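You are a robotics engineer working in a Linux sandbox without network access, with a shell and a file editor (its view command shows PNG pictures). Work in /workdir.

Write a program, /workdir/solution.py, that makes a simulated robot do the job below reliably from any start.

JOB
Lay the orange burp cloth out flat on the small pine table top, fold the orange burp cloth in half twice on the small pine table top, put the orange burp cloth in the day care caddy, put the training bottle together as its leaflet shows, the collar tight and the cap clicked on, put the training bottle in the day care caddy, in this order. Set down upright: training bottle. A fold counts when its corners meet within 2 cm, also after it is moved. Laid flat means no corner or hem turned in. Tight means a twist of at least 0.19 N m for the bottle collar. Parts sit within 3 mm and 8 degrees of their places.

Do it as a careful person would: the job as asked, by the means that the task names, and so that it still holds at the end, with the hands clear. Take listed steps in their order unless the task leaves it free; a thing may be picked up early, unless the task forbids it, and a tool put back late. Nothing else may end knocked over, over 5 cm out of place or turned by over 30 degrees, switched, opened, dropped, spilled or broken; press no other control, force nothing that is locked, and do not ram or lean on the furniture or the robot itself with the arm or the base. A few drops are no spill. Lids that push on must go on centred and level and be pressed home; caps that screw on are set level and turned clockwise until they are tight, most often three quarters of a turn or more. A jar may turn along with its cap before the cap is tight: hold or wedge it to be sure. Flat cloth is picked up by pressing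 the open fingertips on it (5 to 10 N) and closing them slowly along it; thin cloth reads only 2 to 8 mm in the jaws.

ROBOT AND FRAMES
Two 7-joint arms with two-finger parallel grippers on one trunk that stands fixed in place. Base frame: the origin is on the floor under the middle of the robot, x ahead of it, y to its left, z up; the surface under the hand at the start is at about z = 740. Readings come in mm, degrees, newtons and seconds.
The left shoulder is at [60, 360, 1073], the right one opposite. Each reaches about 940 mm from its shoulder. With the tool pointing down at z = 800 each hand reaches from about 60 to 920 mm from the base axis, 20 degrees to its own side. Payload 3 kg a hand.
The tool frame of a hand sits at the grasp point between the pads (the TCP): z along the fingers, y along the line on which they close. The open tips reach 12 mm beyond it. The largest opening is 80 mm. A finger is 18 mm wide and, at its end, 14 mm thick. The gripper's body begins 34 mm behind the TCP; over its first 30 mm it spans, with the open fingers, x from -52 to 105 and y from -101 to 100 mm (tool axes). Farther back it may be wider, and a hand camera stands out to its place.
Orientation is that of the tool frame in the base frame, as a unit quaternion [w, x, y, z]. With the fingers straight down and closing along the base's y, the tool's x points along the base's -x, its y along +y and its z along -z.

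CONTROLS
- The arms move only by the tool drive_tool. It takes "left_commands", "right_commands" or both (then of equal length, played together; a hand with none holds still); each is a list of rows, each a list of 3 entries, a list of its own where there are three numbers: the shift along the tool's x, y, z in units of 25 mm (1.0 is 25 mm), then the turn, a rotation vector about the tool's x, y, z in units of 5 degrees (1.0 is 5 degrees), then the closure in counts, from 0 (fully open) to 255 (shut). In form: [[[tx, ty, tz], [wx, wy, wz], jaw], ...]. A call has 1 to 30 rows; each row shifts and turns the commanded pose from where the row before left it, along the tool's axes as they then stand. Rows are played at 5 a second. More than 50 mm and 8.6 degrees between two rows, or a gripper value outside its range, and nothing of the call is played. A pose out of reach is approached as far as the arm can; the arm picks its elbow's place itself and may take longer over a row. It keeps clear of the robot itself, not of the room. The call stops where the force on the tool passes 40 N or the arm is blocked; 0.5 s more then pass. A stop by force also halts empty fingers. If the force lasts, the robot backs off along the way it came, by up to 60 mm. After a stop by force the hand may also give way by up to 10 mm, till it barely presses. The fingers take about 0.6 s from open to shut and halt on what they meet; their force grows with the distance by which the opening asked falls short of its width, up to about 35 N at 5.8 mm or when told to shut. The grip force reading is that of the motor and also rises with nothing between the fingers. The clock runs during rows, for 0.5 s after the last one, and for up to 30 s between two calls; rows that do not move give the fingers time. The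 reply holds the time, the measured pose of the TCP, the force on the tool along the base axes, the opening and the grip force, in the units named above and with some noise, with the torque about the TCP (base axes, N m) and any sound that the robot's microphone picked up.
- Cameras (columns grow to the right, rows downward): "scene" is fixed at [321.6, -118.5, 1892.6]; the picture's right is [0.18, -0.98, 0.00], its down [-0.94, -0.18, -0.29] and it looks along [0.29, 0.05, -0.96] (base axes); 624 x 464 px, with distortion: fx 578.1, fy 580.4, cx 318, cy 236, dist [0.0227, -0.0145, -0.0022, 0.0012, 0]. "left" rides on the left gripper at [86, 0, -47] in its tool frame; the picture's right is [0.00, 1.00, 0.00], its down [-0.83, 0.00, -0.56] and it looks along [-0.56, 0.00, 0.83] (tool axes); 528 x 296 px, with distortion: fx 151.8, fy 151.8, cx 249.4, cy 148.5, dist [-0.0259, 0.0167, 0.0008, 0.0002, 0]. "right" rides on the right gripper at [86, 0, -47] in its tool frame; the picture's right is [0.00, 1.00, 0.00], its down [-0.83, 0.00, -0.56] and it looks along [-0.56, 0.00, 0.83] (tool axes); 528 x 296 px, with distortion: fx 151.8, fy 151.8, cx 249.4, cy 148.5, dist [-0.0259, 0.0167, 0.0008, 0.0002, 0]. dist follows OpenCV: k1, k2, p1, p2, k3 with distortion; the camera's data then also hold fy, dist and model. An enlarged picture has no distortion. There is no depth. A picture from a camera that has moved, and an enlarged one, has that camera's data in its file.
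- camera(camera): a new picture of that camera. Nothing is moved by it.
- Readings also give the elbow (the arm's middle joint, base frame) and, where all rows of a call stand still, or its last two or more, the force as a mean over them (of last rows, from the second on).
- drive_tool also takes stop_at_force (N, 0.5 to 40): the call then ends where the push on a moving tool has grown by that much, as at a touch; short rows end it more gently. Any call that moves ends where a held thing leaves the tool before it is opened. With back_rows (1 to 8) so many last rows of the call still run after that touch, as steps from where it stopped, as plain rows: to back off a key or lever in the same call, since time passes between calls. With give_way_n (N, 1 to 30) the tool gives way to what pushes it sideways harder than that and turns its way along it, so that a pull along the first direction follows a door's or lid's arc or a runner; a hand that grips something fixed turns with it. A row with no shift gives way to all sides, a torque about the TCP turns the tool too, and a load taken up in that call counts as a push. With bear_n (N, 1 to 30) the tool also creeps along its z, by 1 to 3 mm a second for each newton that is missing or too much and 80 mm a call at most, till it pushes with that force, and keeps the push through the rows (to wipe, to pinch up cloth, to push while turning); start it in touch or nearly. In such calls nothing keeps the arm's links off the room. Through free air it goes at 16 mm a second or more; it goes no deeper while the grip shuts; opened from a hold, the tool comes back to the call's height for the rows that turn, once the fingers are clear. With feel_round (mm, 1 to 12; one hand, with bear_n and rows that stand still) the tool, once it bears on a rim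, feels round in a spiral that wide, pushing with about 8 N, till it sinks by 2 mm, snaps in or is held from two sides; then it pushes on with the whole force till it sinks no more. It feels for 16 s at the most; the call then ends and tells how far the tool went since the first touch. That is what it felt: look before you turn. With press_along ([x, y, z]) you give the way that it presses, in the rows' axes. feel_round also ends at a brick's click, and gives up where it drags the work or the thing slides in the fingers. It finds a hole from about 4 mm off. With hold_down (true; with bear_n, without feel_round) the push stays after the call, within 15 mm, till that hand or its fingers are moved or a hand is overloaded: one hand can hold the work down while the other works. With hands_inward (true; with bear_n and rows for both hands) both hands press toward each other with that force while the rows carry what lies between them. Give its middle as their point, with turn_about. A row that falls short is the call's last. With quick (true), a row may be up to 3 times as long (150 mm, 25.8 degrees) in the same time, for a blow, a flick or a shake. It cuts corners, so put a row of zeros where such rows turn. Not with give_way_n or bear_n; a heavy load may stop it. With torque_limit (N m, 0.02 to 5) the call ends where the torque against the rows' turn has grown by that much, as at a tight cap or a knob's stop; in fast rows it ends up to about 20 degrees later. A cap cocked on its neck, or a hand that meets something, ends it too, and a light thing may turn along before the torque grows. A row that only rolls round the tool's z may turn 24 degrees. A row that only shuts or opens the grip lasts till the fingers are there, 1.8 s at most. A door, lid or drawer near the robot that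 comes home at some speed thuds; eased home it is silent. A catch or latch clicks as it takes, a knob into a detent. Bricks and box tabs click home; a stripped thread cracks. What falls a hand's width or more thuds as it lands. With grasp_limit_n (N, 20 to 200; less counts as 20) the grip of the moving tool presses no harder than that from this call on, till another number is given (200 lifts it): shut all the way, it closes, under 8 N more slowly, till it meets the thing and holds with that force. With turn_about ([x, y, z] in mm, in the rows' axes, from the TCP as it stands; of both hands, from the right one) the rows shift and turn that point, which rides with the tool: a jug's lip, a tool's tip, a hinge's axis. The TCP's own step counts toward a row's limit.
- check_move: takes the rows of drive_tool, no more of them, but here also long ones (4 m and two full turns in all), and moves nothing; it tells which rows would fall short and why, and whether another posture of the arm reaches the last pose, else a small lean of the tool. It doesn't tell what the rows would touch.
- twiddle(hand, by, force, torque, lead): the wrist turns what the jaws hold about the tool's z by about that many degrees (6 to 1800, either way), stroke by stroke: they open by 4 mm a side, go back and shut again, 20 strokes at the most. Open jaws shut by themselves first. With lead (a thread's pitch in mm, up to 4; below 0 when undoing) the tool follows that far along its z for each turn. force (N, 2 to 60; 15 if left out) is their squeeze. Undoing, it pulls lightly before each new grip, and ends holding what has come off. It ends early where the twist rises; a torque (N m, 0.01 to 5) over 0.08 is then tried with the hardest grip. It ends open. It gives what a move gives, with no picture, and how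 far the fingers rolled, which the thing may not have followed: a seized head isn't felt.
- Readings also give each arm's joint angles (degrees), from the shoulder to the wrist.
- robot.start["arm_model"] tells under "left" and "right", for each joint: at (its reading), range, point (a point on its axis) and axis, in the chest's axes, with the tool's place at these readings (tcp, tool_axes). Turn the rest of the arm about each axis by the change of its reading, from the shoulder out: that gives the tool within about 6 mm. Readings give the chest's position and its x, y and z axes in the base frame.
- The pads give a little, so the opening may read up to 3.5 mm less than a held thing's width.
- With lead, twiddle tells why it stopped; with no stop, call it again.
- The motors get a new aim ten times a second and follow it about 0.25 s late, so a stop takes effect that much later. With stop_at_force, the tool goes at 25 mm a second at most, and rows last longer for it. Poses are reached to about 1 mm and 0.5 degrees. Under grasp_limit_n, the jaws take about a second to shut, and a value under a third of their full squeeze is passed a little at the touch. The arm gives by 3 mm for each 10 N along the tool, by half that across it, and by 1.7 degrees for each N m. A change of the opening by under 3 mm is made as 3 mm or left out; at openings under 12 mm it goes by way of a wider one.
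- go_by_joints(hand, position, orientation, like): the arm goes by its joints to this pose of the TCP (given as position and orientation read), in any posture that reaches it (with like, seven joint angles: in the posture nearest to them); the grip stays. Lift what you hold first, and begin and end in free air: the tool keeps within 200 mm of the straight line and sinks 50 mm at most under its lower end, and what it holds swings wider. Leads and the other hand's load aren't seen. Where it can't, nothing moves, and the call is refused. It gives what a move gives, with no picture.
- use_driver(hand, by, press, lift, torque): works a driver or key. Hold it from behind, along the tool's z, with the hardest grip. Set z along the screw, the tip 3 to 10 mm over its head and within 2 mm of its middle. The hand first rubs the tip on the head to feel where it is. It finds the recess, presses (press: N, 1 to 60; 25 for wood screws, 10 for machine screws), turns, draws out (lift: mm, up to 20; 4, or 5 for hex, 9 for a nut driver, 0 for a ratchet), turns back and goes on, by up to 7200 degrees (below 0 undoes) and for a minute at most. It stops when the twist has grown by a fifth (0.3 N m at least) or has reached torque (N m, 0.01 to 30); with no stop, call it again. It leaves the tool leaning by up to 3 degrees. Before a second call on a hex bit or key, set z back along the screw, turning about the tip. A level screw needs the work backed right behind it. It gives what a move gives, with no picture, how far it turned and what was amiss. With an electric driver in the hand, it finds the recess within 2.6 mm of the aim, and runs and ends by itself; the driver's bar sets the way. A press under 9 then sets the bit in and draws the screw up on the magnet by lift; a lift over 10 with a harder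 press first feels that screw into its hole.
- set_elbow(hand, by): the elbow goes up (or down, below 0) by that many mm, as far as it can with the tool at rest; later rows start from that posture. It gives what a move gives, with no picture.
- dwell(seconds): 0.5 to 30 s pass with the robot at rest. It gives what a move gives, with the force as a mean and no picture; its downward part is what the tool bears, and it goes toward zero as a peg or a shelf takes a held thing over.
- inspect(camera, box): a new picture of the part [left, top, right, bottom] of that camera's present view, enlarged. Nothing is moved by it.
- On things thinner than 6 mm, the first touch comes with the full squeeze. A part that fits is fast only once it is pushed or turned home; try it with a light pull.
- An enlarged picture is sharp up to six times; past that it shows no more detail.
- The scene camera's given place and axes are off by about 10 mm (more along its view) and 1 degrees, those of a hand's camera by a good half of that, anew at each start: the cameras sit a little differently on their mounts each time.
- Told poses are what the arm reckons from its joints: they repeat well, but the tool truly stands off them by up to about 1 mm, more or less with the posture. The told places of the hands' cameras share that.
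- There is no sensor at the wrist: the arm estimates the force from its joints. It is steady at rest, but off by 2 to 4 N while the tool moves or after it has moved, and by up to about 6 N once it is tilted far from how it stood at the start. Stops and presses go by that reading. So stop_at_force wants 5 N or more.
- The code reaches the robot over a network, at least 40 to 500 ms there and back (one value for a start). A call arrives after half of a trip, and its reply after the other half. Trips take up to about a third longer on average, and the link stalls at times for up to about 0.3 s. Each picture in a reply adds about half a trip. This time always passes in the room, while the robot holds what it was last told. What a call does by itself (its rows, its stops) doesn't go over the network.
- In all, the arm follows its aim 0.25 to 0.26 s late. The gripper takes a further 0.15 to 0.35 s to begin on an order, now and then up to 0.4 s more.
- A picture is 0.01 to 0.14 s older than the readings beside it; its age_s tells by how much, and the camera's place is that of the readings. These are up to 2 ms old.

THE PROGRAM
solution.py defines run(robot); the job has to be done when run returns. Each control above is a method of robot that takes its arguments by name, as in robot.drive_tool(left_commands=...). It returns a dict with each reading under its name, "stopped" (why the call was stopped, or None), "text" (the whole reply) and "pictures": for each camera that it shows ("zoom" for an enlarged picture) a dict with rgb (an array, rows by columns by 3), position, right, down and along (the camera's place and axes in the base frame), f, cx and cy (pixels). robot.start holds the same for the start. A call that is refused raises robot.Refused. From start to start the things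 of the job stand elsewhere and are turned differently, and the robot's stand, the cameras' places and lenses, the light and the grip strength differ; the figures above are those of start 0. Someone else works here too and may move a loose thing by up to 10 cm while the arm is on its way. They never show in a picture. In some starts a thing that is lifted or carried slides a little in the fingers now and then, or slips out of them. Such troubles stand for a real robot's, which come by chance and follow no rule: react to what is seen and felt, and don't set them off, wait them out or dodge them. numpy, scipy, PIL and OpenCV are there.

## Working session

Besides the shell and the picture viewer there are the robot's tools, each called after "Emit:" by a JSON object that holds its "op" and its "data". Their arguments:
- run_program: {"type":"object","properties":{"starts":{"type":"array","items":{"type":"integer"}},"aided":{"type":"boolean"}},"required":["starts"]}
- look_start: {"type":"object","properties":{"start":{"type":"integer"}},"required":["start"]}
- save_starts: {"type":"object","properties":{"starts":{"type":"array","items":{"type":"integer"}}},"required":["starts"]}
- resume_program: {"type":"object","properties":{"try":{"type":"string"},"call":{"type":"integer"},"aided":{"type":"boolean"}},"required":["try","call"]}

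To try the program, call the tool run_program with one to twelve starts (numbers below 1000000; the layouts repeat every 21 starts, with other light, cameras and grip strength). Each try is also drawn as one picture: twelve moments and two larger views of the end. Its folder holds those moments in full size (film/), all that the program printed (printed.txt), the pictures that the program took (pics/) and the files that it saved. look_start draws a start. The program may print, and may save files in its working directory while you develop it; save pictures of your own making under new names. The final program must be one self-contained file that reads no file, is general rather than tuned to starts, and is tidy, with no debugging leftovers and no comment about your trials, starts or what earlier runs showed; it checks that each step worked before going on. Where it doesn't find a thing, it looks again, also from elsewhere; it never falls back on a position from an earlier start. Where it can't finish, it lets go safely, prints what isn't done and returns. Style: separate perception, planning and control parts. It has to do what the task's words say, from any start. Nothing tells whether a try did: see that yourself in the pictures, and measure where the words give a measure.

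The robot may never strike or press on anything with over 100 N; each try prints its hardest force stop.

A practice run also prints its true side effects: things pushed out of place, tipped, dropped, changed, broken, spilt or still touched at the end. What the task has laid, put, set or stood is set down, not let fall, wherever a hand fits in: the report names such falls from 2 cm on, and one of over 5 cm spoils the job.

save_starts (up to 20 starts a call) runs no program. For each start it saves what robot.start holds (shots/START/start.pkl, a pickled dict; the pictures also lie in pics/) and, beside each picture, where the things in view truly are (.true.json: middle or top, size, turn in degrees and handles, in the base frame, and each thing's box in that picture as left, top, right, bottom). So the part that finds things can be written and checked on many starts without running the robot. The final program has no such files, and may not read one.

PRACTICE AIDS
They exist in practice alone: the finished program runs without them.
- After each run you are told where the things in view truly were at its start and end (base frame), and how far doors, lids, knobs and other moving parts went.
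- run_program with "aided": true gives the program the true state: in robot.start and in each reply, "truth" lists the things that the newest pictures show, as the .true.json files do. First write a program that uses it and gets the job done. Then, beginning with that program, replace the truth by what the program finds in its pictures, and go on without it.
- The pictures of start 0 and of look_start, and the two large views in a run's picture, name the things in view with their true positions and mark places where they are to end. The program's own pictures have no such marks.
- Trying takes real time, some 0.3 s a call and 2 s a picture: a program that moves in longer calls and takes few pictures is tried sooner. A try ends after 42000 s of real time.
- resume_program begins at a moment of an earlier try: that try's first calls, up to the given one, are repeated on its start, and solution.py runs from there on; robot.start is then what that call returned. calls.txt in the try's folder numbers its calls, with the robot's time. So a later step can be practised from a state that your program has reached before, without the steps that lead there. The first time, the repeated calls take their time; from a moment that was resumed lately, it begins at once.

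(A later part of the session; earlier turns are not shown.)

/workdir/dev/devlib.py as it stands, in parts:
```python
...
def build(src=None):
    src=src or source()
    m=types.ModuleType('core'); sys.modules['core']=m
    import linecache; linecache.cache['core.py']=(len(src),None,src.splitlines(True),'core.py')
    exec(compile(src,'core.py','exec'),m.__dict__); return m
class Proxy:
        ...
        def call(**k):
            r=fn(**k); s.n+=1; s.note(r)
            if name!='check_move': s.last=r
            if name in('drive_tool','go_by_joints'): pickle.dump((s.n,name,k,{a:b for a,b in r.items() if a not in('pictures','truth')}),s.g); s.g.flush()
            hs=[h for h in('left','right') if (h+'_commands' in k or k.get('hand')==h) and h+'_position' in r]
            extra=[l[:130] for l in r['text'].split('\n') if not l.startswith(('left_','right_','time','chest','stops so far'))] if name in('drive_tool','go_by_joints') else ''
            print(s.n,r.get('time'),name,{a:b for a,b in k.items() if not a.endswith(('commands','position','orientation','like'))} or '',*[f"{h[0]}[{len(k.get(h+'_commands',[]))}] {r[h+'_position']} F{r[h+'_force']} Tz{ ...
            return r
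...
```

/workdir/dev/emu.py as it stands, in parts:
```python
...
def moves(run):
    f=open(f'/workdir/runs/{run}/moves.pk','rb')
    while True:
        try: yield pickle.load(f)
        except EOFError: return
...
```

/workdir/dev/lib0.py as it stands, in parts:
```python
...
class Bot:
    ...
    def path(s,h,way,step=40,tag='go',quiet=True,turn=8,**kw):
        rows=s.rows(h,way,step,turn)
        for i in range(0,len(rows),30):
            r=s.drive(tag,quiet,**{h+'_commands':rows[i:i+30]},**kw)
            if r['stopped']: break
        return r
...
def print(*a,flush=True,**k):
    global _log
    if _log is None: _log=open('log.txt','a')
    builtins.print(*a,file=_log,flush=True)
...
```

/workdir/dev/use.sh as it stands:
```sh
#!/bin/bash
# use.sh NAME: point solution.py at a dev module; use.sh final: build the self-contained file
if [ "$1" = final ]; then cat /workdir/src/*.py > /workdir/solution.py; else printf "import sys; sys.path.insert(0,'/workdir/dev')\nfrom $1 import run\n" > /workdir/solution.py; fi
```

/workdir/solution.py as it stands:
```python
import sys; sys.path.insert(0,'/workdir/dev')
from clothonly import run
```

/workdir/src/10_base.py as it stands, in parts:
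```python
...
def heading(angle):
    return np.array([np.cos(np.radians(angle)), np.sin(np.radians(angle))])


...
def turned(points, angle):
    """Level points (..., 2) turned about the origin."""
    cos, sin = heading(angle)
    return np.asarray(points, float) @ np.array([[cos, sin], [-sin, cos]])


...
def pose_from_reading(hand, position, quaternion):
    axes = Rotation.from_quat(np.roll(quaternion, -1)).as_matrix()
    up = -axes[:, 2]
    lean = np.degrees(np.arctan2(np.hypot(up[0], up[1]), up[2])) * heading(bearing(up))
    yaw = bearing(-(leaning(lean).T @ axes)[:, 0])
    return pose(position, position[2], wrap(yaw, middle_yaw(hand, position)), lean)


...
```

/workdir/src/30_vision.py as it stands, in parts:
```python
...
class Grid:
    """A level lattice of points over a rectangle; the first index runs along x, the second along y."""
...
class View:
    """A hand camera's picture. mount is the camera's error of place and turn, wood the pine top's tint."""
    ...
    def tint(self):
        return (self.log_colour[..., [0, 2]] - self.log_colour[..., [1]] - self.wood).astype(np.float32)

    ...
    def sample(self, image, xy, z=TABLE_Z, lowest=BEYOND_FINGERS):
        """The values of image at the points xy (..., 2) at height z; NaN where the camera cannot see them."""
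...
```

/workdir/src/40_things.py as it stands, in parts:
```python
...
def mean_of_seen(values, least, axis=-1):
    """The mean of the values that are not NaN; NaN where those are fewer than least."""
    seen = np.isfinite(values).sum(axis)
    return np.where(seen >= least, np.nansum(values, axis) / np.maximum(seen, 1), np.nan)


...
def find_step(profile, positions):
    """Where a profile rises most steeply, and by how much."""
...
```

```bash
cd /workdir; cat dev/pic_at.py; grep -n "camera\|inspect" runs/111_start218/calls.log | sed -n 20,40p | cut -c1-120; ls runs/111_start218/pics | tr '\n' ' '
```

```text
"""pic_at.py RUN out cols scale n1 n2 ...: montage of the pictures taken at these call numbers (or 'C:from,to' = the cloth looks)"""
import sys,glob,re,os
sys.path.insert(0,'/workdir/dev'); from mont import mont
d='/workdir/runs/'+sys.argv[1]; calls=[l.split() for l in open(d+'/calls.log') if not l.startswith('#')]
ns=[int(c[0]) for c in calls if c[2] in('camera','inspect')]
files=sorted(f for f in glob.glob(d+'/pics/*.png') if not os.path.basename(f).startswith('000'))
assert len(ns)==len(files),(len(ns),len(files))
M=dict(zip(ns,files)); want=[]
for a in sys.argv[5:]:
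    if a.startswith('C:'):
        lo,hi=map(int,a[2:].split(',')); want+=[int(l.split()[0]) for l in open(d+'/steps.log') if 'find_cloth' in l and lo<=int(l.split()[0])<=hi]
    else: want.append(int(a))
mont([M[n] for n in want],'/workdir/view/'+sys.argv[2],int(sys.argv[3]),float(sys.argv[4])); print(want)
102:77 None inspect {'camera': 'right', 'box': [132, 29, 403, 181]} 
111:85 None camera {'camera': 'left'} 
112:86 None camera {'camera': 'right'} 
128:101 None inspect {'camera': 'right', 'box': [113, 31, 382, 181]} 
136:108 None camera {'camera': 'left'} 
137:109 None camera {'camera': 'right'} 
153:124 None inspect {'camera': 'right', 'box': [113, 31, 382, 182]} 
163:131 None camera {'camera': 'left'} 
164:132 None camera {'camera': 'right'} 
173:139 None camera {'camera': 'left'} 
186:149 None camera {'camera': 'right'} 
188:150 None inspect {'camera': 'right', 'box': [141, 8, 386, 145]} 
196:157 None camera {'camera': 'left'} 
197:158 None camera {'camera': 'right'} 
213:173 None inspect {'camera': 'right', 'box': [112, 31, 383, 182]} 
223:180 None camera {'camera': 'left'} 
224:181 None camera {'camera': 'right'} 
233:188 None camera {'camera': 'left'} 
246:198 None camera {'camera': 'right'} 
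248:199 None inspect {'camera': 'right', 'box': [140, 6, 390, 147]} 
256:206 None camera {'camera': 'left'} 
000_left.json 000_left.png 000_right.json 000_right.png 000_scene.json 000_scene.png 003_left.json 003_left.png 004_right.json 004_right.png 007_left.json 007_left.png 008_right.json 008_right.png 010_left.json 010_left.png 011_right.json 011_right.png 014_left.json 014_left.png 015_right.json 015_right.png 019_right.json 019_right.png 025_right.json 025_right.png 033_zoom.json 033_zoom.png 036_zoom.json 036_zoom.png 042_zoom.json 042_zoom.png 055_zoom.json 055_zoom.png 063_right.json 063_right.png 064_zoom.json 064_zoom.png 073_left.json 073_left.png 091_zoom.json 091_zoom.png 094_right.json 094_right.png 095_zoom.json 095_zoom.png 105_left.json 105_left.png 106_right.json 106_right.png 125_zoom.json 125_zoom.png 133_left.json 133_left.png 134_right.json 134_right.png 152_zoom.json 152_zoom.png 160_left.json 160_left.png 161_right.json 161_right.png 169_left.json 169_left.png 181_right.json 181_right.png 182_zoom.json 182_zoom.png 190_left.json 190_left.png 191_right.json 191_right.png 207_zoom.json 207_zoom.png 215_left.json 215_left.png 216_right.json 216_right.png 224_left.json 224_left.png 235_right.json 235_right.png 236_zoom.json 236_zoom.png 244_left.json 244_left.png 245_right.json 245_right.png 261_zoom.json 261_zoom.png 269_left.json 269_left.png 270_right.json 270_right.png 281_left.json 281_left.png 292_right.json 292_right.png 293_zoom.json 293_zoom.png 300_left.json 300_left.png 301_right.json 301_right.png 312_left.json 312_left.png 323_right.json 323_right.png 324_zoom.json 324_zoom.png 331_left.json 331_left.png 332_right.json 332_right.png 343_left.json 343_left.png 354_right.json 354_right.png 355_zoom.json 355_zoom.png 362_left.json 362_left.png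 363_right.json 363_right.png 379_zoom.json 379_zoom.png 387_left.json 387_left.png 388_right.json 388_right.png 403_zoom.json 403_zoom.png 
```

```bash
cd /workdir; python dev/pic_at.py 111_start218 a.jpg 2 1.6 139 188; python dev/pic_at.py 111_start228 b.jpg 2 1.6 147 148; python - <<'E'
from PIL import Image
a=Image.open('/workdir/view/a.jpg'); b=Image.open('/workdir/view/b.jpg')
c=Image.new('RGB',(a.width,a.height+b.height)); c.paste(a,(0,0)); c.paste(b,(0,a.height)); c.save('/workdir/view/a.jpg',quality=90)
E
cat dev/wrap.py | head -90
```

```text
[139, 188]
[147, 148]
"""dev wrapper: logging, truth checks, step selection"""
from devlib import *
import cv2,traceback
K=build(); globals().update({k:v for k,v in K.__dict__.items() if not k.startswith('__')})
NM=dict(zip(PARTS,['training bottle','name band','handle ring','air vent','bottle nipple','bottle collar','travel cap']))
R=None
def fmt(a):
    if isinstance(a,np.ndarray): return np.array2string(a,precision=1,suppress_small=True).replace('\n','')
    if isinstance(a,(float,np.floating)): return '%.2f'%a
    if isinstance(a,(tuple,list)): return '('+' '.join(map(fmt,a))+')'
    if isinstance(a,Part): return a.name
    if isinstance(a,Box): return 'Box%s%s%.1f'%(fmt(a.centre),fmt(a.size),a.yaw)
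    if isinstance(a,Cloth): return '%.3f %s %s'%(a.area/CLOTH_SIZE.prod(),fmt(a.box),str(a.corners.round().astype(int).tolist()).replace(' ',''))
    if isinstance(a,(str,int,bool,np.bool_)) or a is None: return str(a)
    return '.'
def log(*a):
    t=' '.join(x for x in map(fmt,a) if x not in('.','(.)','(. .)')); print('#',t,file=R.f,flush=True); print(R.n,t,file=open('steps.log','a'))
def trace(owner,name,after=None,enter=False):
    fn=getattr(owner,name)
    def w(*a,**k):
        if enter: log('>',name,*a)
        try: r=fn(*a,**k)
        except Trouble as e: log('!',name,*a,str(e)); raise
        log(name,*a,'->',r,*([after(r,*a,**k)] if after else [])); return r
    setattr(owner,name,w)
def true_part(p):
    t=R.truth.get(NM[p]); return t and (np.array(t['centre'][:2]),t['foot_top_z'][0],t['tilt'])
def part_err(r,views,m,*_,**k):
    t=true_part(m[0][0]); return t and ('err',r[0]-t[0],'tz',t[1],'tilt',t[2])
def cloth_truth(*a):
    t=R.truth.get('orange burp cloth')
    if not t: return ''
    C=np.array(t['own_corners']); d=lambda i,j:int(round(np.linalg.norm(C[i]-C[j])))
    return 'TRUE %s top %d %s gaps %s'%(str(C.round().astype(int).tolist()).replace(' ',''),t['top_z'],t['lies_open'],[d(0,1),d(3,2)]+[max(d(i,j) for i in range(4) for j in range(i))])
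def setup(robot):
    global R
    R=Proxy(robot)
    trace(K,'find_upright',part_err); trace(K,'find_handles',lambda *a:(R.truth.get('handle ring',{}).get('yaw'),R.truth.get('bottle collar',{}).get('foot_top_z')))
    trace(Arms,'can_follow')
    for n in('find_table','find_caddy','find_leaflet','plan_parking','plan_bench','find_hem'): trace(K,n)
    trace(K,'find_cloth',cloth_truth); trace(K,'find_front_edge',lambda *a:('true',R.truth['small pine table top']['top'][0]-360.))
    for c in (BottleWork,getattr(K,'ClothWork',None)):
        for n in list(vars(c)) if c else []:
            if not n.startswith('_') and callable(getattr(c,n)) and n not in('look_at_bottle','handles_on','look','check_fold','lies_flat','slide','measure_overhang','scoop_at_edge','fold'): trace(c,n)
    trace(Station,'let_go',enter=True)
    return R
def keep(st,tag):
    pickle.dump(dict(cal=st.eyes.calibration,scene=st.scene.__dict__|{'places':{p.name:v for p,v in st.scene.places.items()},'fitted':[p.name for p in st.scene.fitted],**{k:getattr(st.scene,k).__dict__ for k in('table','caddy','leaflet')}},asked=st.arms.asked_opening,n=R.n),open(f'state_{tag}.pk','wb')); log('KEEP',tag,R.n)
def restore(st,f):
    d=pickle.load(open(f,'rb')); s=d['scene']; st.eyes.calibration=d['cal']; st.arms.asked_opening=d['asked']
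    s.pop('stack_top',0); st.scene=Scene(**{**s,'fitted':tuple(p for p in PARTS if p.name in s.get('fitted',())),'places':{p:s['places'][p.name] for p in (*PARTS,WHOLE) if p.name in s['places']},**{k:Box(**s[k]) for k in('table','caddy','leaflet')}})
def pop():
    q=json.load(open('/workdir/dev/queue.json')); json.dump(q[1:],open('/workdir/dev/queue.json','w')); return q[0]
def res(*a):
    print(os.path.basename(os.getcwd())[:3],*[fmt(x) if not isinstance(x,(dict,)) else x for x in a],file=open('/workdir/dev/results.txt','a'))
def resume(robot,run,tag):
    st=Station(setup(robot)); restore(st,f'/workdir/runs/{run}/state_{tag}.pk'); st.arms.readings.update(R.dwell(seconds=0.5)); return st
SC=[]
def snap(P=None,hf=200):
    """zoomed scene picture about P; returns the true corners"""
    if not SC: SC.append(R.camera(camera='scene')['pictures']['scene'])
    s=SC[0]; P=np.array(R.truth['orange burp cloth']['centre'] if P is None else P,float)-s['position']; d=P@s['along']
    u,v=s['cx']+s['f']*(P@s['right'])/d,s['cy']+s['f']*(P@s['down'])/d; h=s['f']*hf/d
    R.inspect(camera='scene',box=[int(max(0,u-h*1.34)),int(max(0,v-h)),int(min(624,u+h*1.34)),int(min(464,v+h))])
    return np.array(R.truth['orange burp cloth']['own_corners'])
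def ints(a): return str(np.round(a).astype(int).tolist()).replace(' ','')
```

View /workdir/view/a.jpg

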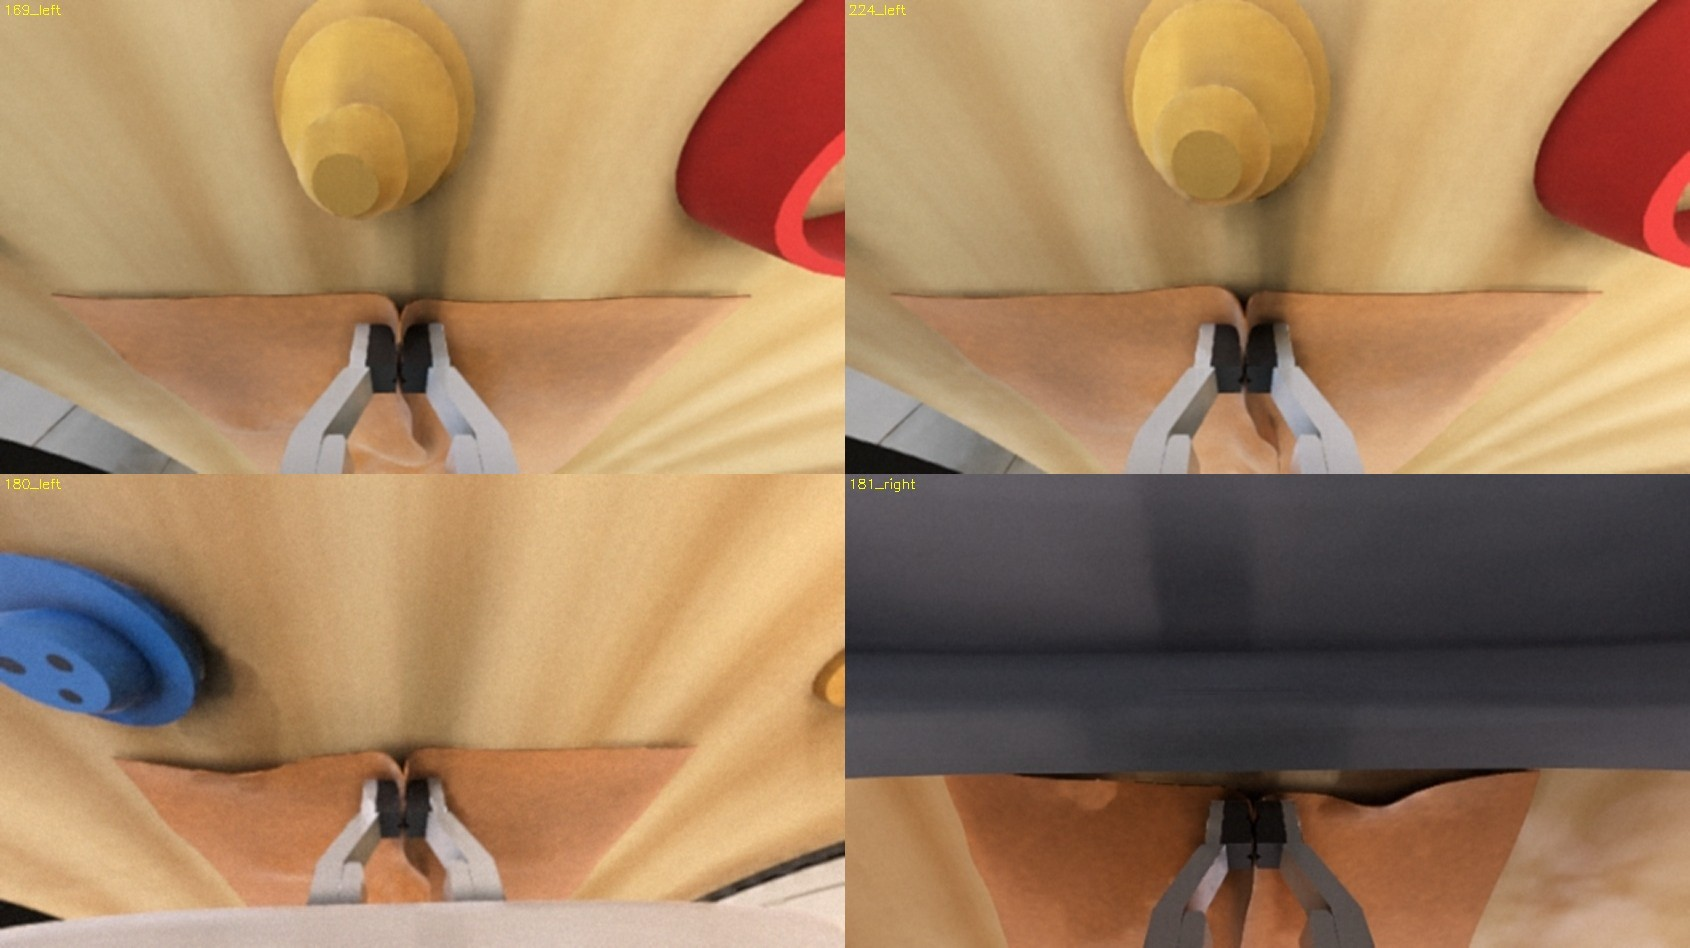

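```bash
cd /workdir; cat dev/devlib.py | head -70; cat runs/111_start218/pics/169_left.json; grep -n "^13[6-9] " runs/111_start218/calls.log | cut -c1-300
```

```text
"""dev helpers: build the sources into a module, logging proxy"""
import glob,types,sys,pickle,os,builtins,time,json
import numpy as np
np.set_printoptions(precision=1,suppress=True,linewidth=220)
def source(): return ''.join(open(f).read() for f in sorted(glob.glob('/workdir/src/*.py')))
def build(src=None):
    src=src or source()
    m=types.ModuleType('core'); sys.modules['core']=m
    import linecache; linecache.cache['core.py']=(len(src),None,src.splitlines(True),'core.py')
    exec(compile(src,'core.py','exec'),m.__dict__); return m
class Proxy:
    def __init__(s,robot):
        s.r=robot; s.start=robot.start; s.Refused=robot.Refused; s.truth={}; s.n=0; s.last=robot.start; s.note(robot.start); s.f=open('calls.log','a'); s.g=open('moves.pk','ab')
    def note(s,r):
        for t in r.get('truth') or []: s.truth[t['name']]=t
    def __getattr__(s,name):
        fn=getattr(s.r,name)
        def call(**k):
            r=fn(**k); s.n+=1; s.note(r)
            if name!='check_move': s.last=r
            if name in('drive_tool','go_by_joints'): pickle.dump((s.n,name,k,{a:b for a,b in r.items() if a not in('pictures','truth')}),s.g); s.g.flush()
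            hs=[h for h in('left','right') if (h+'_commands' in k or k.get('hand')==h) and h+'_position' in r]
            extra=[l[:130] for l in r['text'].split('\n') if not l.startswith(('left_','right_','time','chest','stops so far'))] if name in('drive_tool','go_by_joints') else ''
            print(s.n,r.get('time'),name,{a:b for a,b in k.items() if not a.endswith(('commands','position','orientation','like'))} or '',*[f"{h[0]}[{len(k.get(h+'_commands',[]))}] {r[h+'_position']} F{r[h+'_force']} Tz{r[h+'_ft_torque'][2]} w{r[h+'_width']} g{r[h+'_grasp_force']} E{[int(v) for v in r[h+'_elbow']]}"+(" J%s"%[round(v) for v in r[h+'_joint angles']] if h=='right' else '') for h in hs],extra or '',file=s.f,flush=True)
            return r
        return call
{"position": [618.6, 141.0, 800.2], "right": [1.0, 0.0017, 0.0042], "down": [-0.001, -0.8261, 0.5635], "along": [0.0045, -0.5635, -0.8261], "f": 151.8, "cx": 249.4, "cy": 148.5, "fy": 151.8, "dist": [-0.0259, 0.0167, 0.0008, 0.0002, 0], "model": "radial", "age_s": 0.048}168:136 226.0 drive_tool {'stop_at_force': 5.0} r[20] [618.2, -283.4, 755.7] F[-0.1, 0.2, 0.4] Tz-0.11 w48.0 g0.0 E[304, -291, 1279] J[18, 36, -8, 119, -22, 30, -59] ["right joints allow a turn about the tool's z of: [230.0, -170.0]", "stopped in row 10 (right hand): the force on the tool changed by
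170:137 227.3 drive_tool {'bear_n': 11, 'grasp_limit_n': 200} l[3] [617.8, 53.6, 753.7] F[-3.5, 0.4, 11.2] Tz-0.13 w48.4 g0.1 E[315, 248, 1243] r[3] [618.7, -283.7, 755.3] F[-3.1, 0.9, 11.9] Tz-0.12 w48.0 g0.5 E[305, -292, 1278] J[18, 37, -8, 119, -22, 30, -59] ["left joints allow a turn about the t
171:138 233.0 drive_tool {'bear_n': 11} l[9] [618.3, 53.3, 753.6] F[-0.4, -2.2, 11.1] Tz-0.13 w2.2 g25.1 E[315, 248, 1243] r[9] [619.5, -284.2, 755.6] F[1.1, 1.3, 9.8] Tz0.02 w2.2 g14.6 E[305, -294, 1278] J[18, 37, -8, 119, -22, 30, -60] ["left joints allow a turn about the tool's z of: [180.0, -210
173:139 None camera {'camera': 'left'} 
```

```bash
cd /workdir; cat > dev/t_hem.py <<'E'
"""t_hem.py RUN call...: top view of pinch pictures with the cloth mask"""
import sys,glob,os,json,pickle,re; sys.path.insert(0,'/workdir/dev')
from devlib import *
from PIL import Image
import cv2
K=build()
def load(run):
    d='/workdir/runs/'+run; calls=[l.split() for l in open(d+'/calls.log') if not l.startswith('#')]
    ns=[int(c[0]) for c in calls if c[2] in('camera','inspect')]
    files=sorted(f for f in glob.glob(d+'/pics/*.png') if not os.path.basename(f).startswith('000'))
    M=dict(zip(ns,files)); cal=pickle.load(open(d+'/state_cleared.pk','rb'))['cal']; mv=[]
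    f=open(d+'/moves.pk','rb')
    try:
        while 1: mv.append(pickle.load(f))
    except EOFError: pass
    def view(n,hand=None):
        p=json.load(open(M[n][:-4]+'.json')); p['rgb']=np.array(Image.open(M[n]).convert('RGB'))
        hand=hand or ('left' if "'left'" in ' '.join([c for c in calls if int(c[0])==n][0]) else 'right')
        r=[m[3] for m in mv if m[0]<n and hand+'_position' in m[3]][-1]
        p['pose']=K.pose_from_reading(hand,r[hand+'_position'],r[hand+'_orientation'])
        return K.View(p,*cal[hand][:2]),p['pose'],cal[hand][0]
    return view
if __name__=='__main__':
    rows=[]
    for a in sys.argv[1:]:
        run,n=a.split(':'); v,P,mount=load(run)(int(n)); print(a,P,mount)
        g=K.Grid(P[:2]-[140,50],P[:2]+[140,50],0.35)
        rgb=np.nan_to_num(v.sample(v.rgb,g.xy,742,2.0)).astype(np.uint8).transpose(1,0,2)[::-1].copy()
        m=(np.nan_to_num(v.sample(v.cloth,g.xy,742,2.0))>.5).astype(np.uint8).T[::-1].copy()
        o=rgb.copy(); cv2.drawContours(o,cv2.findContours(m,cv2.RETR_LIST,cv2.CHAIN_APPROX_NONE)[0],-1,(0,0,255),1)
        for x in range(-130,131,10): cv2.line(o,(int((x+140)/.35),0),(int((x+140)/.35),12 if x%50 else 25),(0,0,0),1)
        rows.append(np.hstack([rgb,o]))
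    w=min(r.shape[1] for r in rows); Image.fromarray(np.vstack([r[:,:w] for r in rows])).save('/workdir/view/a.jpg',quality=92)
E
python dev/t_hem.py 111_start218:139 111_start228:147 111_start228:148
```

```text
111_start218:139 [618.3  53.3 753.6 -89.9  -0.2   0.1] [ 0.3 -1.5 -3.8 -0.3  0.1 -0.2]
111_start228:147 [490.6 104.6 753.5 -90.6  -0.4  -0.2] [ 1.2 -4.3  9.8  0.  -0.8 -0.8]
111_start228:148 [ 486.3 -230.8  755.8   89.8    0.    15.8] [ 3.1  0.1 -2.   0.5 -0.3 -0.6]
```

View /workdir/view/a.jpg

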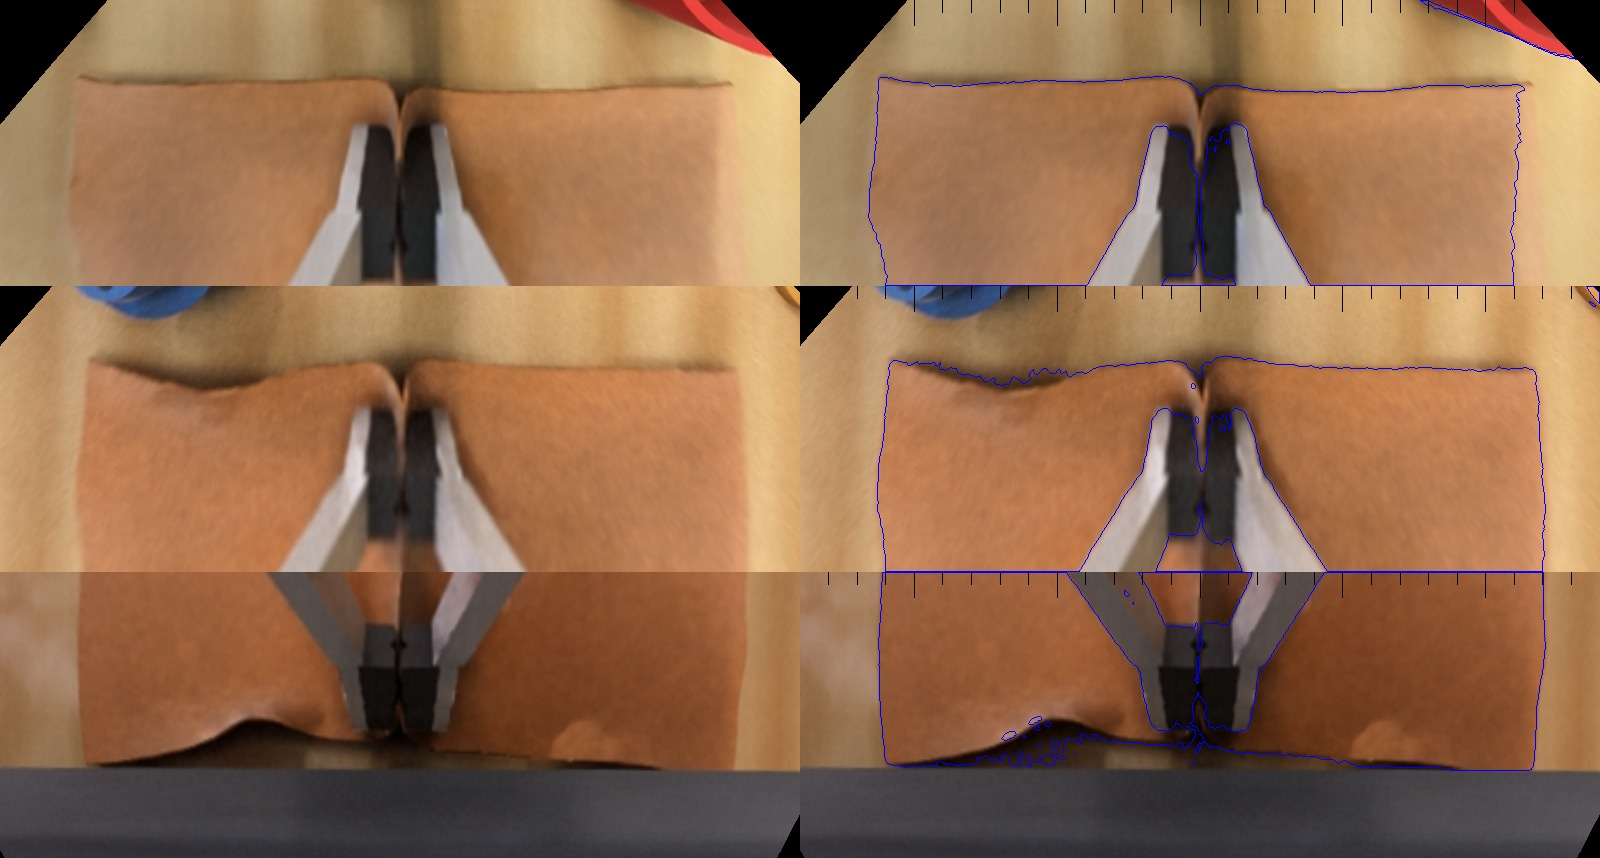

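```bash
cd /workdir; cat > dev/t_hem2.py <<'E'
import sys; sys.path.insert(0,'/workdir/dev')
from t_hem import *
np.set_printoptions(precision=2,linewidth=250)
for a in sys.argv[1:]:
    run,n=a.split(':'); v,P,mount=load(run)(int(n)); print(a)
    st=P[:2]+14*K.heading(P[3])
    for d in (180,0):
        steps=np.arange(100,130,1.5)
        pts=st+K.turned(np.stack(np.meshgrid(steps,np.arange(-8,8,.5)),-1),d)
        t=np.nanmean(v.sample(v.tint,pts,742,2.0),0)
        print(d,'red ',(100*t[:,0]).round().astype(int)); print(d,'blue',(100*t[:,1]).round().astype(int)); print(d,'rness',(100*(t[:,0]+.38*t[:,1])).round().astype(int))
E
python dev/t_hem2.py 111_start218:139 111_start228:147 111_start228:148 109_start217:$(grep -m1 "find_hem.*16.00" runs/109_start217/steps.log | cut -d' ' -f1)
```

```text
111_start218:139
180 red  [16 16 17 17 17 17 17 17 17 17 12  5  3  3  3  3  2  1  1  1]
180 blue [-3 -3 -4 -4 -4 -5 -5 -5 -6 -5 -1  3  2  0 -1 -1 -1  0  0  0]
180 rness [15 15 15 15 15 15 15 15 15 15 11  6  4  3  3  2  1  1  1  1]
0 red  [14 14 14 14 13 12 12 10  8  7  7  7  5  2  0 -1 -1 -1 -2 -2]
0 blue [-2 -2 -2 -2 -2 -1 -1 -1  0  0  1  0  0 -2 -4 -5 -5 -4 -4 -4]
0 rness [13 13 13 13 12 12 11 10  8  7  7  7  5  2 -2 -3 -3 -3 -3 -3]
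111_start228:147
180 red  [18 18 18 18 18 18 17 16 11  3 -1 -2 -1  1  2  3  3  3  3  3]
180 blue [-4 -4 -4 -4 -4 -4 -4 -4  0  5  7  6  4  3  3  2  1  0  1  2]
180 rness [16 16 16 17 17 16 16 15 11  5  2  1  1  2  3  3  3  3  4  3]
0 red  [15 16 15 16 15 15 16 16 15 15 15 14 13 11  5 -1 -3 -4 -4 -4]
0 blue [-2 -3 -3 -2 -2 -2 -1  0 -1  0  0  0  0  1  1  2  3  3  3  3]
0 rness [14 15 14 15 14 14 15 15 15 15 15 14 13 11  5  0 -2 -3 -3 -3]
111_start228:148
180 red  [19 19 19 19 19 18 19 18 14 -2 -7 -7 -7 -7 -7 -7 -6 -6 -5 -5]
180 blue [-7 -7 -7 -7 -7 -7 -7 -6 -1 14 17 18 17 17 16 17 16 16 16 14]
180 rness [16 16 16 16 16 16 16 16 14  4  0 -1 -1 -1 -1  0  0  0  1  1]
0 red  [23 24 23 23 23 23 22 22 22 22 21 21 19 11  2 -1  0  1  2  3]
0 blue [-15 -15 -14 -13 -13 -14 -13 -13 -13 -13 -13 -13 -12  -7  -2  -1  -2  -4  -5  -6]
0 rness [18 18 18 18 18 17 17 17 17 17 16 16 15  9  1 -1 -1  0  0  1]
109_start217:211
180 red  [18 18 18 18 18 17 12  4  1  0  0  0  0  1  1  1  2  2  2  4]
180 blue [-3 -3 -2 -3 -3 -3 -2  1  2  2  2  1  1  0  0 -1 -2 -3 -4 -5]
180 rness [17 17 17 17 17 16 11  5  1  1  1  1  1  1  1  1  1  1  1  2]
0 red  [17 17 16 16 16 16 16 16 15 14 13 11  6  2  1  2  2  3  4  5]
0 blue [-4 -4 -3 -3 -3 -3 -2 -1  0  2  3  2  0 -3 -4 -5 -6 -6 -8 -8]
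0 rness [15 15 15 14 15 15 15 15 15 15 14 12  6  1  0  0  0  1  1  2]
```

```bash
cd /workdir; cat > dev/t_hem3.py <<'E'
import sys; sys.path.insert(0,'/workdir/dev')
from t_hem import *
def new(v,start,direction,width):
    steps=np.arange(30.0,150.0)
    pts=start+K.turned(np.stack(np.meshgrid(steps,np.arange(-width/2,width/2,.5)),-1),direction)
    red=np.clip(v.tint[...,0]+.38*v.tint[...,1],-.03,.17)
    return K.find_step(-K.mean_of_seen(v.sample(red,pts,742,2.0),width/2,axis=0),steps)
for d in sorted(glob.glob('/workdir/runs/*')):
    run=d.split('/')[-1]
    if run<'100' or not os.path.exists(d+'/state_cleared.pk'): continue
    try: V=load(run)
    except Exception as e: print(run,e); continue
    o=[];e=[]
    for l in open(d+'/steps.log'):
        m=re.match(r'(\d+) find_hem \[ *(\S+) +(\S+) *\] (\S+) (\S+) -> (\S+)',l)
        if not m: continue
        n=int(m[1]); v,P,_=V(n,'right' if m[5]=='100.00' else None)
        r,s=new(v,np.array([float(m[2]),float(m[3])]),float(m[4]),float(m[5]))
        (e if m[5]=='100.00' else o).append('%.0f%+.1f(%d)'%(float(m[6]),r-float(m[6]),100*s))
    print(run,*o,'|',*e)
E
python dev/t_hem3.py
```

```text
100_start212 [Errno 2] No such file or directory: '/workdir/runs/100_start212/moves.pk'
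100_start215 [Errno 2] No such file or directory: '/workdir/runs/100_start215/moves.pk'
100_start218 [Errno 2] No such file or directory: '/workdir/runs/100_start218/moves.pk'
100_start220 [Errno 2] No such file or directory: '/workdir/runs/100_start220/moves.pk'
100_start228 [Errno 2] No such file or directory: '/workdir/runs/100_start228/moves.pk'
100_start230 [Errno 2] No such file or directory: '/workdir/runs/100_start230/moves.pk'
103_start228 [Errno 2] No such file or directory: '/workdir/runs/103_start228/moves.pk'
104_start212 99+0.7(14) 127+1.5(10) 112+0.8(12) 123+1.4(10) 113+0.8(16) 119+0.8(12) | 63-1.8(4) 71+0.2(8) 73+0.2(10) 76-0.3(8)
104_start228 112+0.3(10) 121+1.6(10) 111+0.7(14) 123+0.7(12) | 55-0.8(3) 76-0.7(10) 74+0.4(12) 74+0.1(11) 76+0.0(11)
109_start211 110+0.4(11) 126+1.9(10) 115+0.7(16) 119+1.3(11) | 72+26.7(3) 70-4.5(5) 70-2.6(5) 76-5.5(6) 81-2.7(5)
109_start213 113+0.5(12) 123+1.1(8) 114+0.6(15) 118+1.0(13) | 68+0.0(6) 70-0.0(7) 72+0.1(7) 80+0.7(5)
109_start214 |
109_start216 106+0.5(13) 128+1.8(9) 106+0.4(13) 126+1.8(8) 114+0.7(14) 120+1.1(12) | 69-1.0(6) 71-0.8(6) 72-1.0(6)
109_start217 109+0.5(12) 117+0.8(11) 115+0.7(13) 121+0.9(13) | 81-16.3(3) 66-8.0(4) 67-1.8(6) 76-8.0(5) 84-7.8(7) 81-4.3(7) 79-2.0(8)
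109_start218 |
110_start214 114+0.3(11) 120+1.1(10) 112+0.7(16) 120+1.1(13) | 66+4.4(3) 77-11.6(5) 73-9.2(8) 79-3.3(8) 77-0.7(10)
110_start216 |
110_start218 |
110_start228 |
111_start214 114+0.2(11) 120+1.2(10) 114+0.9(15) 119+1.6(12) | 74-7.3(7) 68-2.3(8) 72-3.6(8) 86-4.9(4) 73+1.0(5) 85-5.4(8) 80-5.8(7)
111_start216 114+0.5(12) 118+1.4(8) 112+0.6(15) 118+1.1(12) | 69-0.0(9) 72+0.1(9) 84+4.4(5) 82+2.7(5) 81+1.2(5)
111_start218 115+0.4(9) 110+9.0(7) 115+0.5(8) 110+8.5(7) 113+0.4(10) 111+9.9(7) 115+0.5(9) 111+11.0(7) 116+0.8(11) 110+10.3(7) |
111_start228 112+0.5(11) 120+1.4(12) 112+0.7(14) 119+0.5(13) | 54+1.2(2) 78-1.8(8) 76-0.6(13) 76-1.2(12) 80+1.9(5) 81-1.0(8)
```

```bash
cd /workdir; cat dev/q.py dev/e4.py dev/ed.py; python - <<'E'
import pickle
s=pickle.load(open('/workdir/shots/0/start.pkl','rb')) if __import__('os').path.exists('/workdir/shots/0/start.pkl') else None
print(s['arm_model']['right']['range'])
f=open('/workdir/runs/111_start228/moves.pk','rb')
while 1:
    try: m=pickle.load(f)
    except EOFError: break
    if m[0] in (121,122,123,92,93,94): print(m[0],{k:v for k,v in m[2].items() if 'commands' not in k},'\n',m[3]['text'][-900:] if m[0]==122 else [m[3].get(k) for k in('right_position','right_force','right_joint angles')])
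E
```

```text
import sys,json
a=sys.argv[1:]; json.dump([dict(run=a[i],tag=a[i+1],do=a[i+2]) for i in range(0,len(a),3)],open('/workdir/dev/queue.json','w'))
from wrap import *
import wrap,whole
def run(robot):
    q=pop(); st=resume(robot,q['run'],q['tag']); whole.hooks(); b=BottleWork(st); c=ClothWork(st)
    try: exec(q['do'],dict(globals(),st=st,b=b,c=c,a=st.arms,R=wrap.R))
    except Trouble as e: log('TROUBLE',str(e)); print('TROUBLE',e); traceback.print_exc(file=open('trouble.txt','w'))
import re
def sub(f,a,b):
    f='/workdir/src/'+f if not f.startswith('/') else f
    s=open(f).read(); assert s.count(a)==1,(f,a[:60],s.count(a)); open(f,'w').write(s.replace(a,b))
def fn(f,name,new):
    """replace a whole def (method or function) by new text"""
    f='/workdir/src/'+f; L=open(f).read().split('\n')
    idx=[i for i,l in enumerate(L) if re.match(r'\s*def %s\('%name,l)]; assert len(idx)==1,(f,name,idx)
    i=idx[0]; ind=len(L[i])-len(L[i].lstrip()); j=i+1
    while j<len(L) and (not L[j].strip() or len(L[j])-len(L[j].lstrip())>ind): j+=1
    while not L[j-1].strip(): j-=1
    if not new.strip():
        while j<len(L)-1 and not L[j].strip(): j+=1
        L[i:j]=[]
    else: L[i:j]=new.strip('\n').split('\n')
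    open(f,'w').write('\n'.join(L))
[[-164.0, 164.0], [-99.0, 99.0], [-164.0, 164.0], [6.0, 174.0], [-164.0, 164.0], [-33.0, 179.0], [-209.0, 119.0]]
92 {} 
 [[570.4, -319.3, 1089.9], [0.2, -1.2, -0.8], [15.6, -7.0, -10.6, 123.7, -1.6, 63.2, -84.2]]
93 {'stop_at_force': 5.0} 
 [[570.3, -319.3, 1089.9], [0.0, -0.4, -0.4], [15.6, -7.0, -10.6, 123.7, -1.6, 63.2, -84.2]]
94 {'bear_n': 5} 
 [[570.3, -319.3, 1089.9], [-0.1, -0.6, -0.5], [15.6, -7.0, -10.6, 123.7, -1.6, 63.2, -84.2]]
121 {'stop_at_force': 5.0} 
 [[336.1, -151.0, 756.1], [-0.8, -0.7, -0.7], [43.9, 18.2, -6.2, 154.4, -32.0, 20.4, -20.8]]
122 {'bear_n': 5} 
 h: 0.0
left_grasp_force: 32.2
left_joint angles: [6.6, 42.6, 18.2, 110.5, -24.5, 30.9, -48.5]
left_elbow: [327.0, 303.0, 1253.0]
right_position: [336.0, -150.9, 756.0]
right_orientation: [-0.098, -0.7, 0.701, -0.096]
right_force: [-0.7, 0.7, 0.7]
right_mean force: [-2.12, -0.19, 7.92]
right_ft_torque: [-0.39, 0.0, -0.1]
right_width: 0.0
right_grasp_force: 32.5
right_joint angles: [43.7, 18.2, -6.1, 154.5, -31.9, 20.1, -21.0]
right_elbow: [194.1, -244.0, 1347.0]
left joints allow a turn about the tool's z of: [180.0, -220.0]
right joints allow a turn about the tool's z of: [210.0, -200.0]
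chest position: [-0.1, -0.2, 1073.0]
chest axes: [[1.0, 0.0, 0.0001], [0.0, 1.0, 0.0], [-0.0001, 0.0, 1.0]]
stops so far: 1, the hardest at 60 N
stopped in row 2 (right hand): the force on the tool passed its limit at 60 N (the readings are from after the stop); the commanded pose is now the measured one
123 {'bear_n': 5} 
 [[373.9, -227.1, 755.9], [0.9, 2.1, 3.9], [37.7, 18.1, -14.2, 156.3, -39.8, 16.3, -26.8]]
```

```bash
cd /workdir; dev/use.sh e4; python dev/q.py 111_start228 cleared "
a.asked_opening={LEFT:0.,RIGHT:0.}
for k in range(4):
    a.hold([RIGHT],2,bear_n=5); res('hold',a.readings['stopped'],a.readings['right_position'],a.readings['right_force'],a.readings.get('right_mean force'))
    st.lift([RIGHT],14); st.touch_down(RIGHT,738); res('touch',a.readings['right_position'],a.readings['right_force'])
for k in range(4):
    a.try_move({RIGHT:[shifted(a.pose(RIGHT),dz=-1.5)]},rest=2); res('down',a.readings['stopped'],a.readings['right_position'],a.readings['right_force'])
    a.hold([RIGHT],2,bear_n=5); res('hold',a.readings['stopped'],a.readings['right_position'],a.readings['right_force'],a.readings.get('right_mean force'))
    st.lift([RIGHT],14); st.touch_down(RIGHT,738); res('touch',a.readings['right_position'],a.readings['right_force'])
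"
```

```text
(no output)
```

Emit:
{"op": "resume_program", "data": {"try": "111_start228", "call": 121, "aided": true}}

```text
start 228: the program ran to its end; ended at 267 s after 37 calls; force stops 1, the hardest at 61 N; side effects: burp cloth is still touched; picture: runs/112_start228/film.png
truly, at the start (base frame, mm): orange burp cloth middle [413.0, -72.0, 751.0], its own corners [[318.0, -171.0, 741.0], [557.0, -235.0, 745.0], [509.0, 31.0, 741.0], [269.0, 91.0, 742.0]], 60% lying open; small pine table top top [610.0, -82.0, 740.0], turned 90.0 degrees; day caddy top [470.0, -395.0, 744.0], turned -90.0 degrees; training bottle middle [541.0, 211.0, 789.0], turned -7.0 degrees; name band middle [765.0, 264.0, 749.0], turned -86.0 degrees; handle ring middle [308.0, 289.0, 757.0], turned 73.0 degrees; air vent middle [415.0, 147.0, 751.0], turned 150.0 degrees; bottle nipple middle [642.0, 163.0, 758.0], turned -101.0 degrees; bottle collar middle [315.0, 158.0, 752.0], turned -32.0 degrees; travel cap middle [793.0, 166.0, 761.0], turned 102.0 degrees; day care caddy middle [470.0, -395.0, 770.0], turned -90.0 degrees; chocolate chip blondie middle [510.0, 483.0, 754.0], turned -93.0 degrees; bottle leaflet middle [794.0, -157.0, 873.0], turned -96.0 degrees; lemon bar middle [400.0, 483.0, 754.0], turned -89.0 degrees; small baking sheet middle [455.0, 520.0, 746.0], turned -90.0 degrees; raspberry bar middle [510.0, 558.0, 754.0], turned -91.0 degrees
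truly, at the end (base frame, mm): orange burp cloth middle [470.0, -34.0, 741.0], its own corners [[311.0, -172.0, 741.0], [563.0, -251.0, 741.0], [632.0, 119.0, 741.0], [367.0, 170.0, 741.0]], 93% lying open; small pine table top top [610.0, -82.0, 740.0], turned 90.0 degrees; training bottle middle [547.0, 270.0, 789.0], turned -10.0 degrees; name band middle [765.0, 264.0, 749.0], turned -86.0 degrees; handle ring middle [308.0, 289.0, 757.0], turned 73.0 degrees; air vent middle [417.0, 170.0, 751.0], turned 153.0 degrees; bottle nipple middle [642.0, 163.0, 758.0], turned -101.0 degrees; bottle collar middle [426.0, 339.0, 752.0], turned 13.0 degrees; travel cap middle [793.0, 166.0, 761.0], turned 102.0 degrees; day care caddy middle [470.0, -395.0, 770.0], turned -90.0 degrees; bottle leaflet middle [794.0, -157.0, 873.0], turned -96.0 degrees; chocolate chip blondie middle [510.0, 483.0, 754.0], turned -93.0 degrees; lemon bar middle [400.0, 483.0, 754.0], turned -89.0 degrees; small baking sheet middle [455.0, 520.0, 746.0], turned -90.0 degrees
truly, parts that move: brown pizza box inner wall turns from 90 (shut) to 0 (open) degrees: -0 at the start, -0 to -0 on the way, -0 at the end
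```

```bash
cd /workdir; tail -20 dev/results.txt | cut -c1-250
```

```text
112 hold stopped in row 2 (right hand): the force on the tool passed its limit at 61 N (the readings are from after the stop); the commanded pose is now the measured one (335.90 -150.60 755.80) (0.70 0.90 -0.10) (-2.46 -1.24 7.61)
112 touch (335.60 -150.20 756.20) (-0.70 0.50 0.20)
112 hold None (336.40 -150.70 755.80) (-5.20 -0.70 17.80) (-1.71 1.33 4.93)
112 touch (335.90 -149.60 755.90) (-1.00 0.70 1.50)
112 hold None (336.20 -150.10 755.80) (-0.20 0.30 1.80) (-1.53 0.96 4.24)
112 touch (335.90 -149.40 755.80) (0.40 0.70 1.80)
112 hold None (335.90 -149.60 755.80) (-0.10 1.10 1.90) (-0.42 0.25 5.18)
112 touch (335.20 -148.90 755.80) (-0.50 0.10 1.00)
112 down None (335.00 -148.60 755.60) (-1.50 0.60 2.00)
112 hold None (335.10 -148.60 756.00) (0.40 0.70 -0.50) (-1.11 0.28 6.84)
112 touch (335.50 -149.00 755.80) (-0.10 0.40 1.20)
112 down None (335.20 -148.00 755.50) (-5.90 -1.20 36.40)
112 hold None (335.20 -148.10 755.80) (0.10 0.40 1.00) (-0.69 -0.21 6.36)
112 touch (335.10 -148.00 755.80) (-1.30 0.00 0.60)
112 down None (335.00 -147.70 755.80) (0.50 1.60 0.50)
112 hold None (335.20 -147.70 755.70) (-0.50 0.30 4.10) (0.00 0.04 6.68)
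112 touch (336.20 -147.90 755.90) (0.10 -0.40 2.10)
112 down None (335.10 -147.70 755.70) (0.20 1.10 2.50)
112 hold None (335.80 -147.20 755.80) (-1.90 0.00 2.00) (-1.49 -0.14 4.54)
112 touch (336.50 -147.20 755.80) (-0.40 -0.10 1.30)
```

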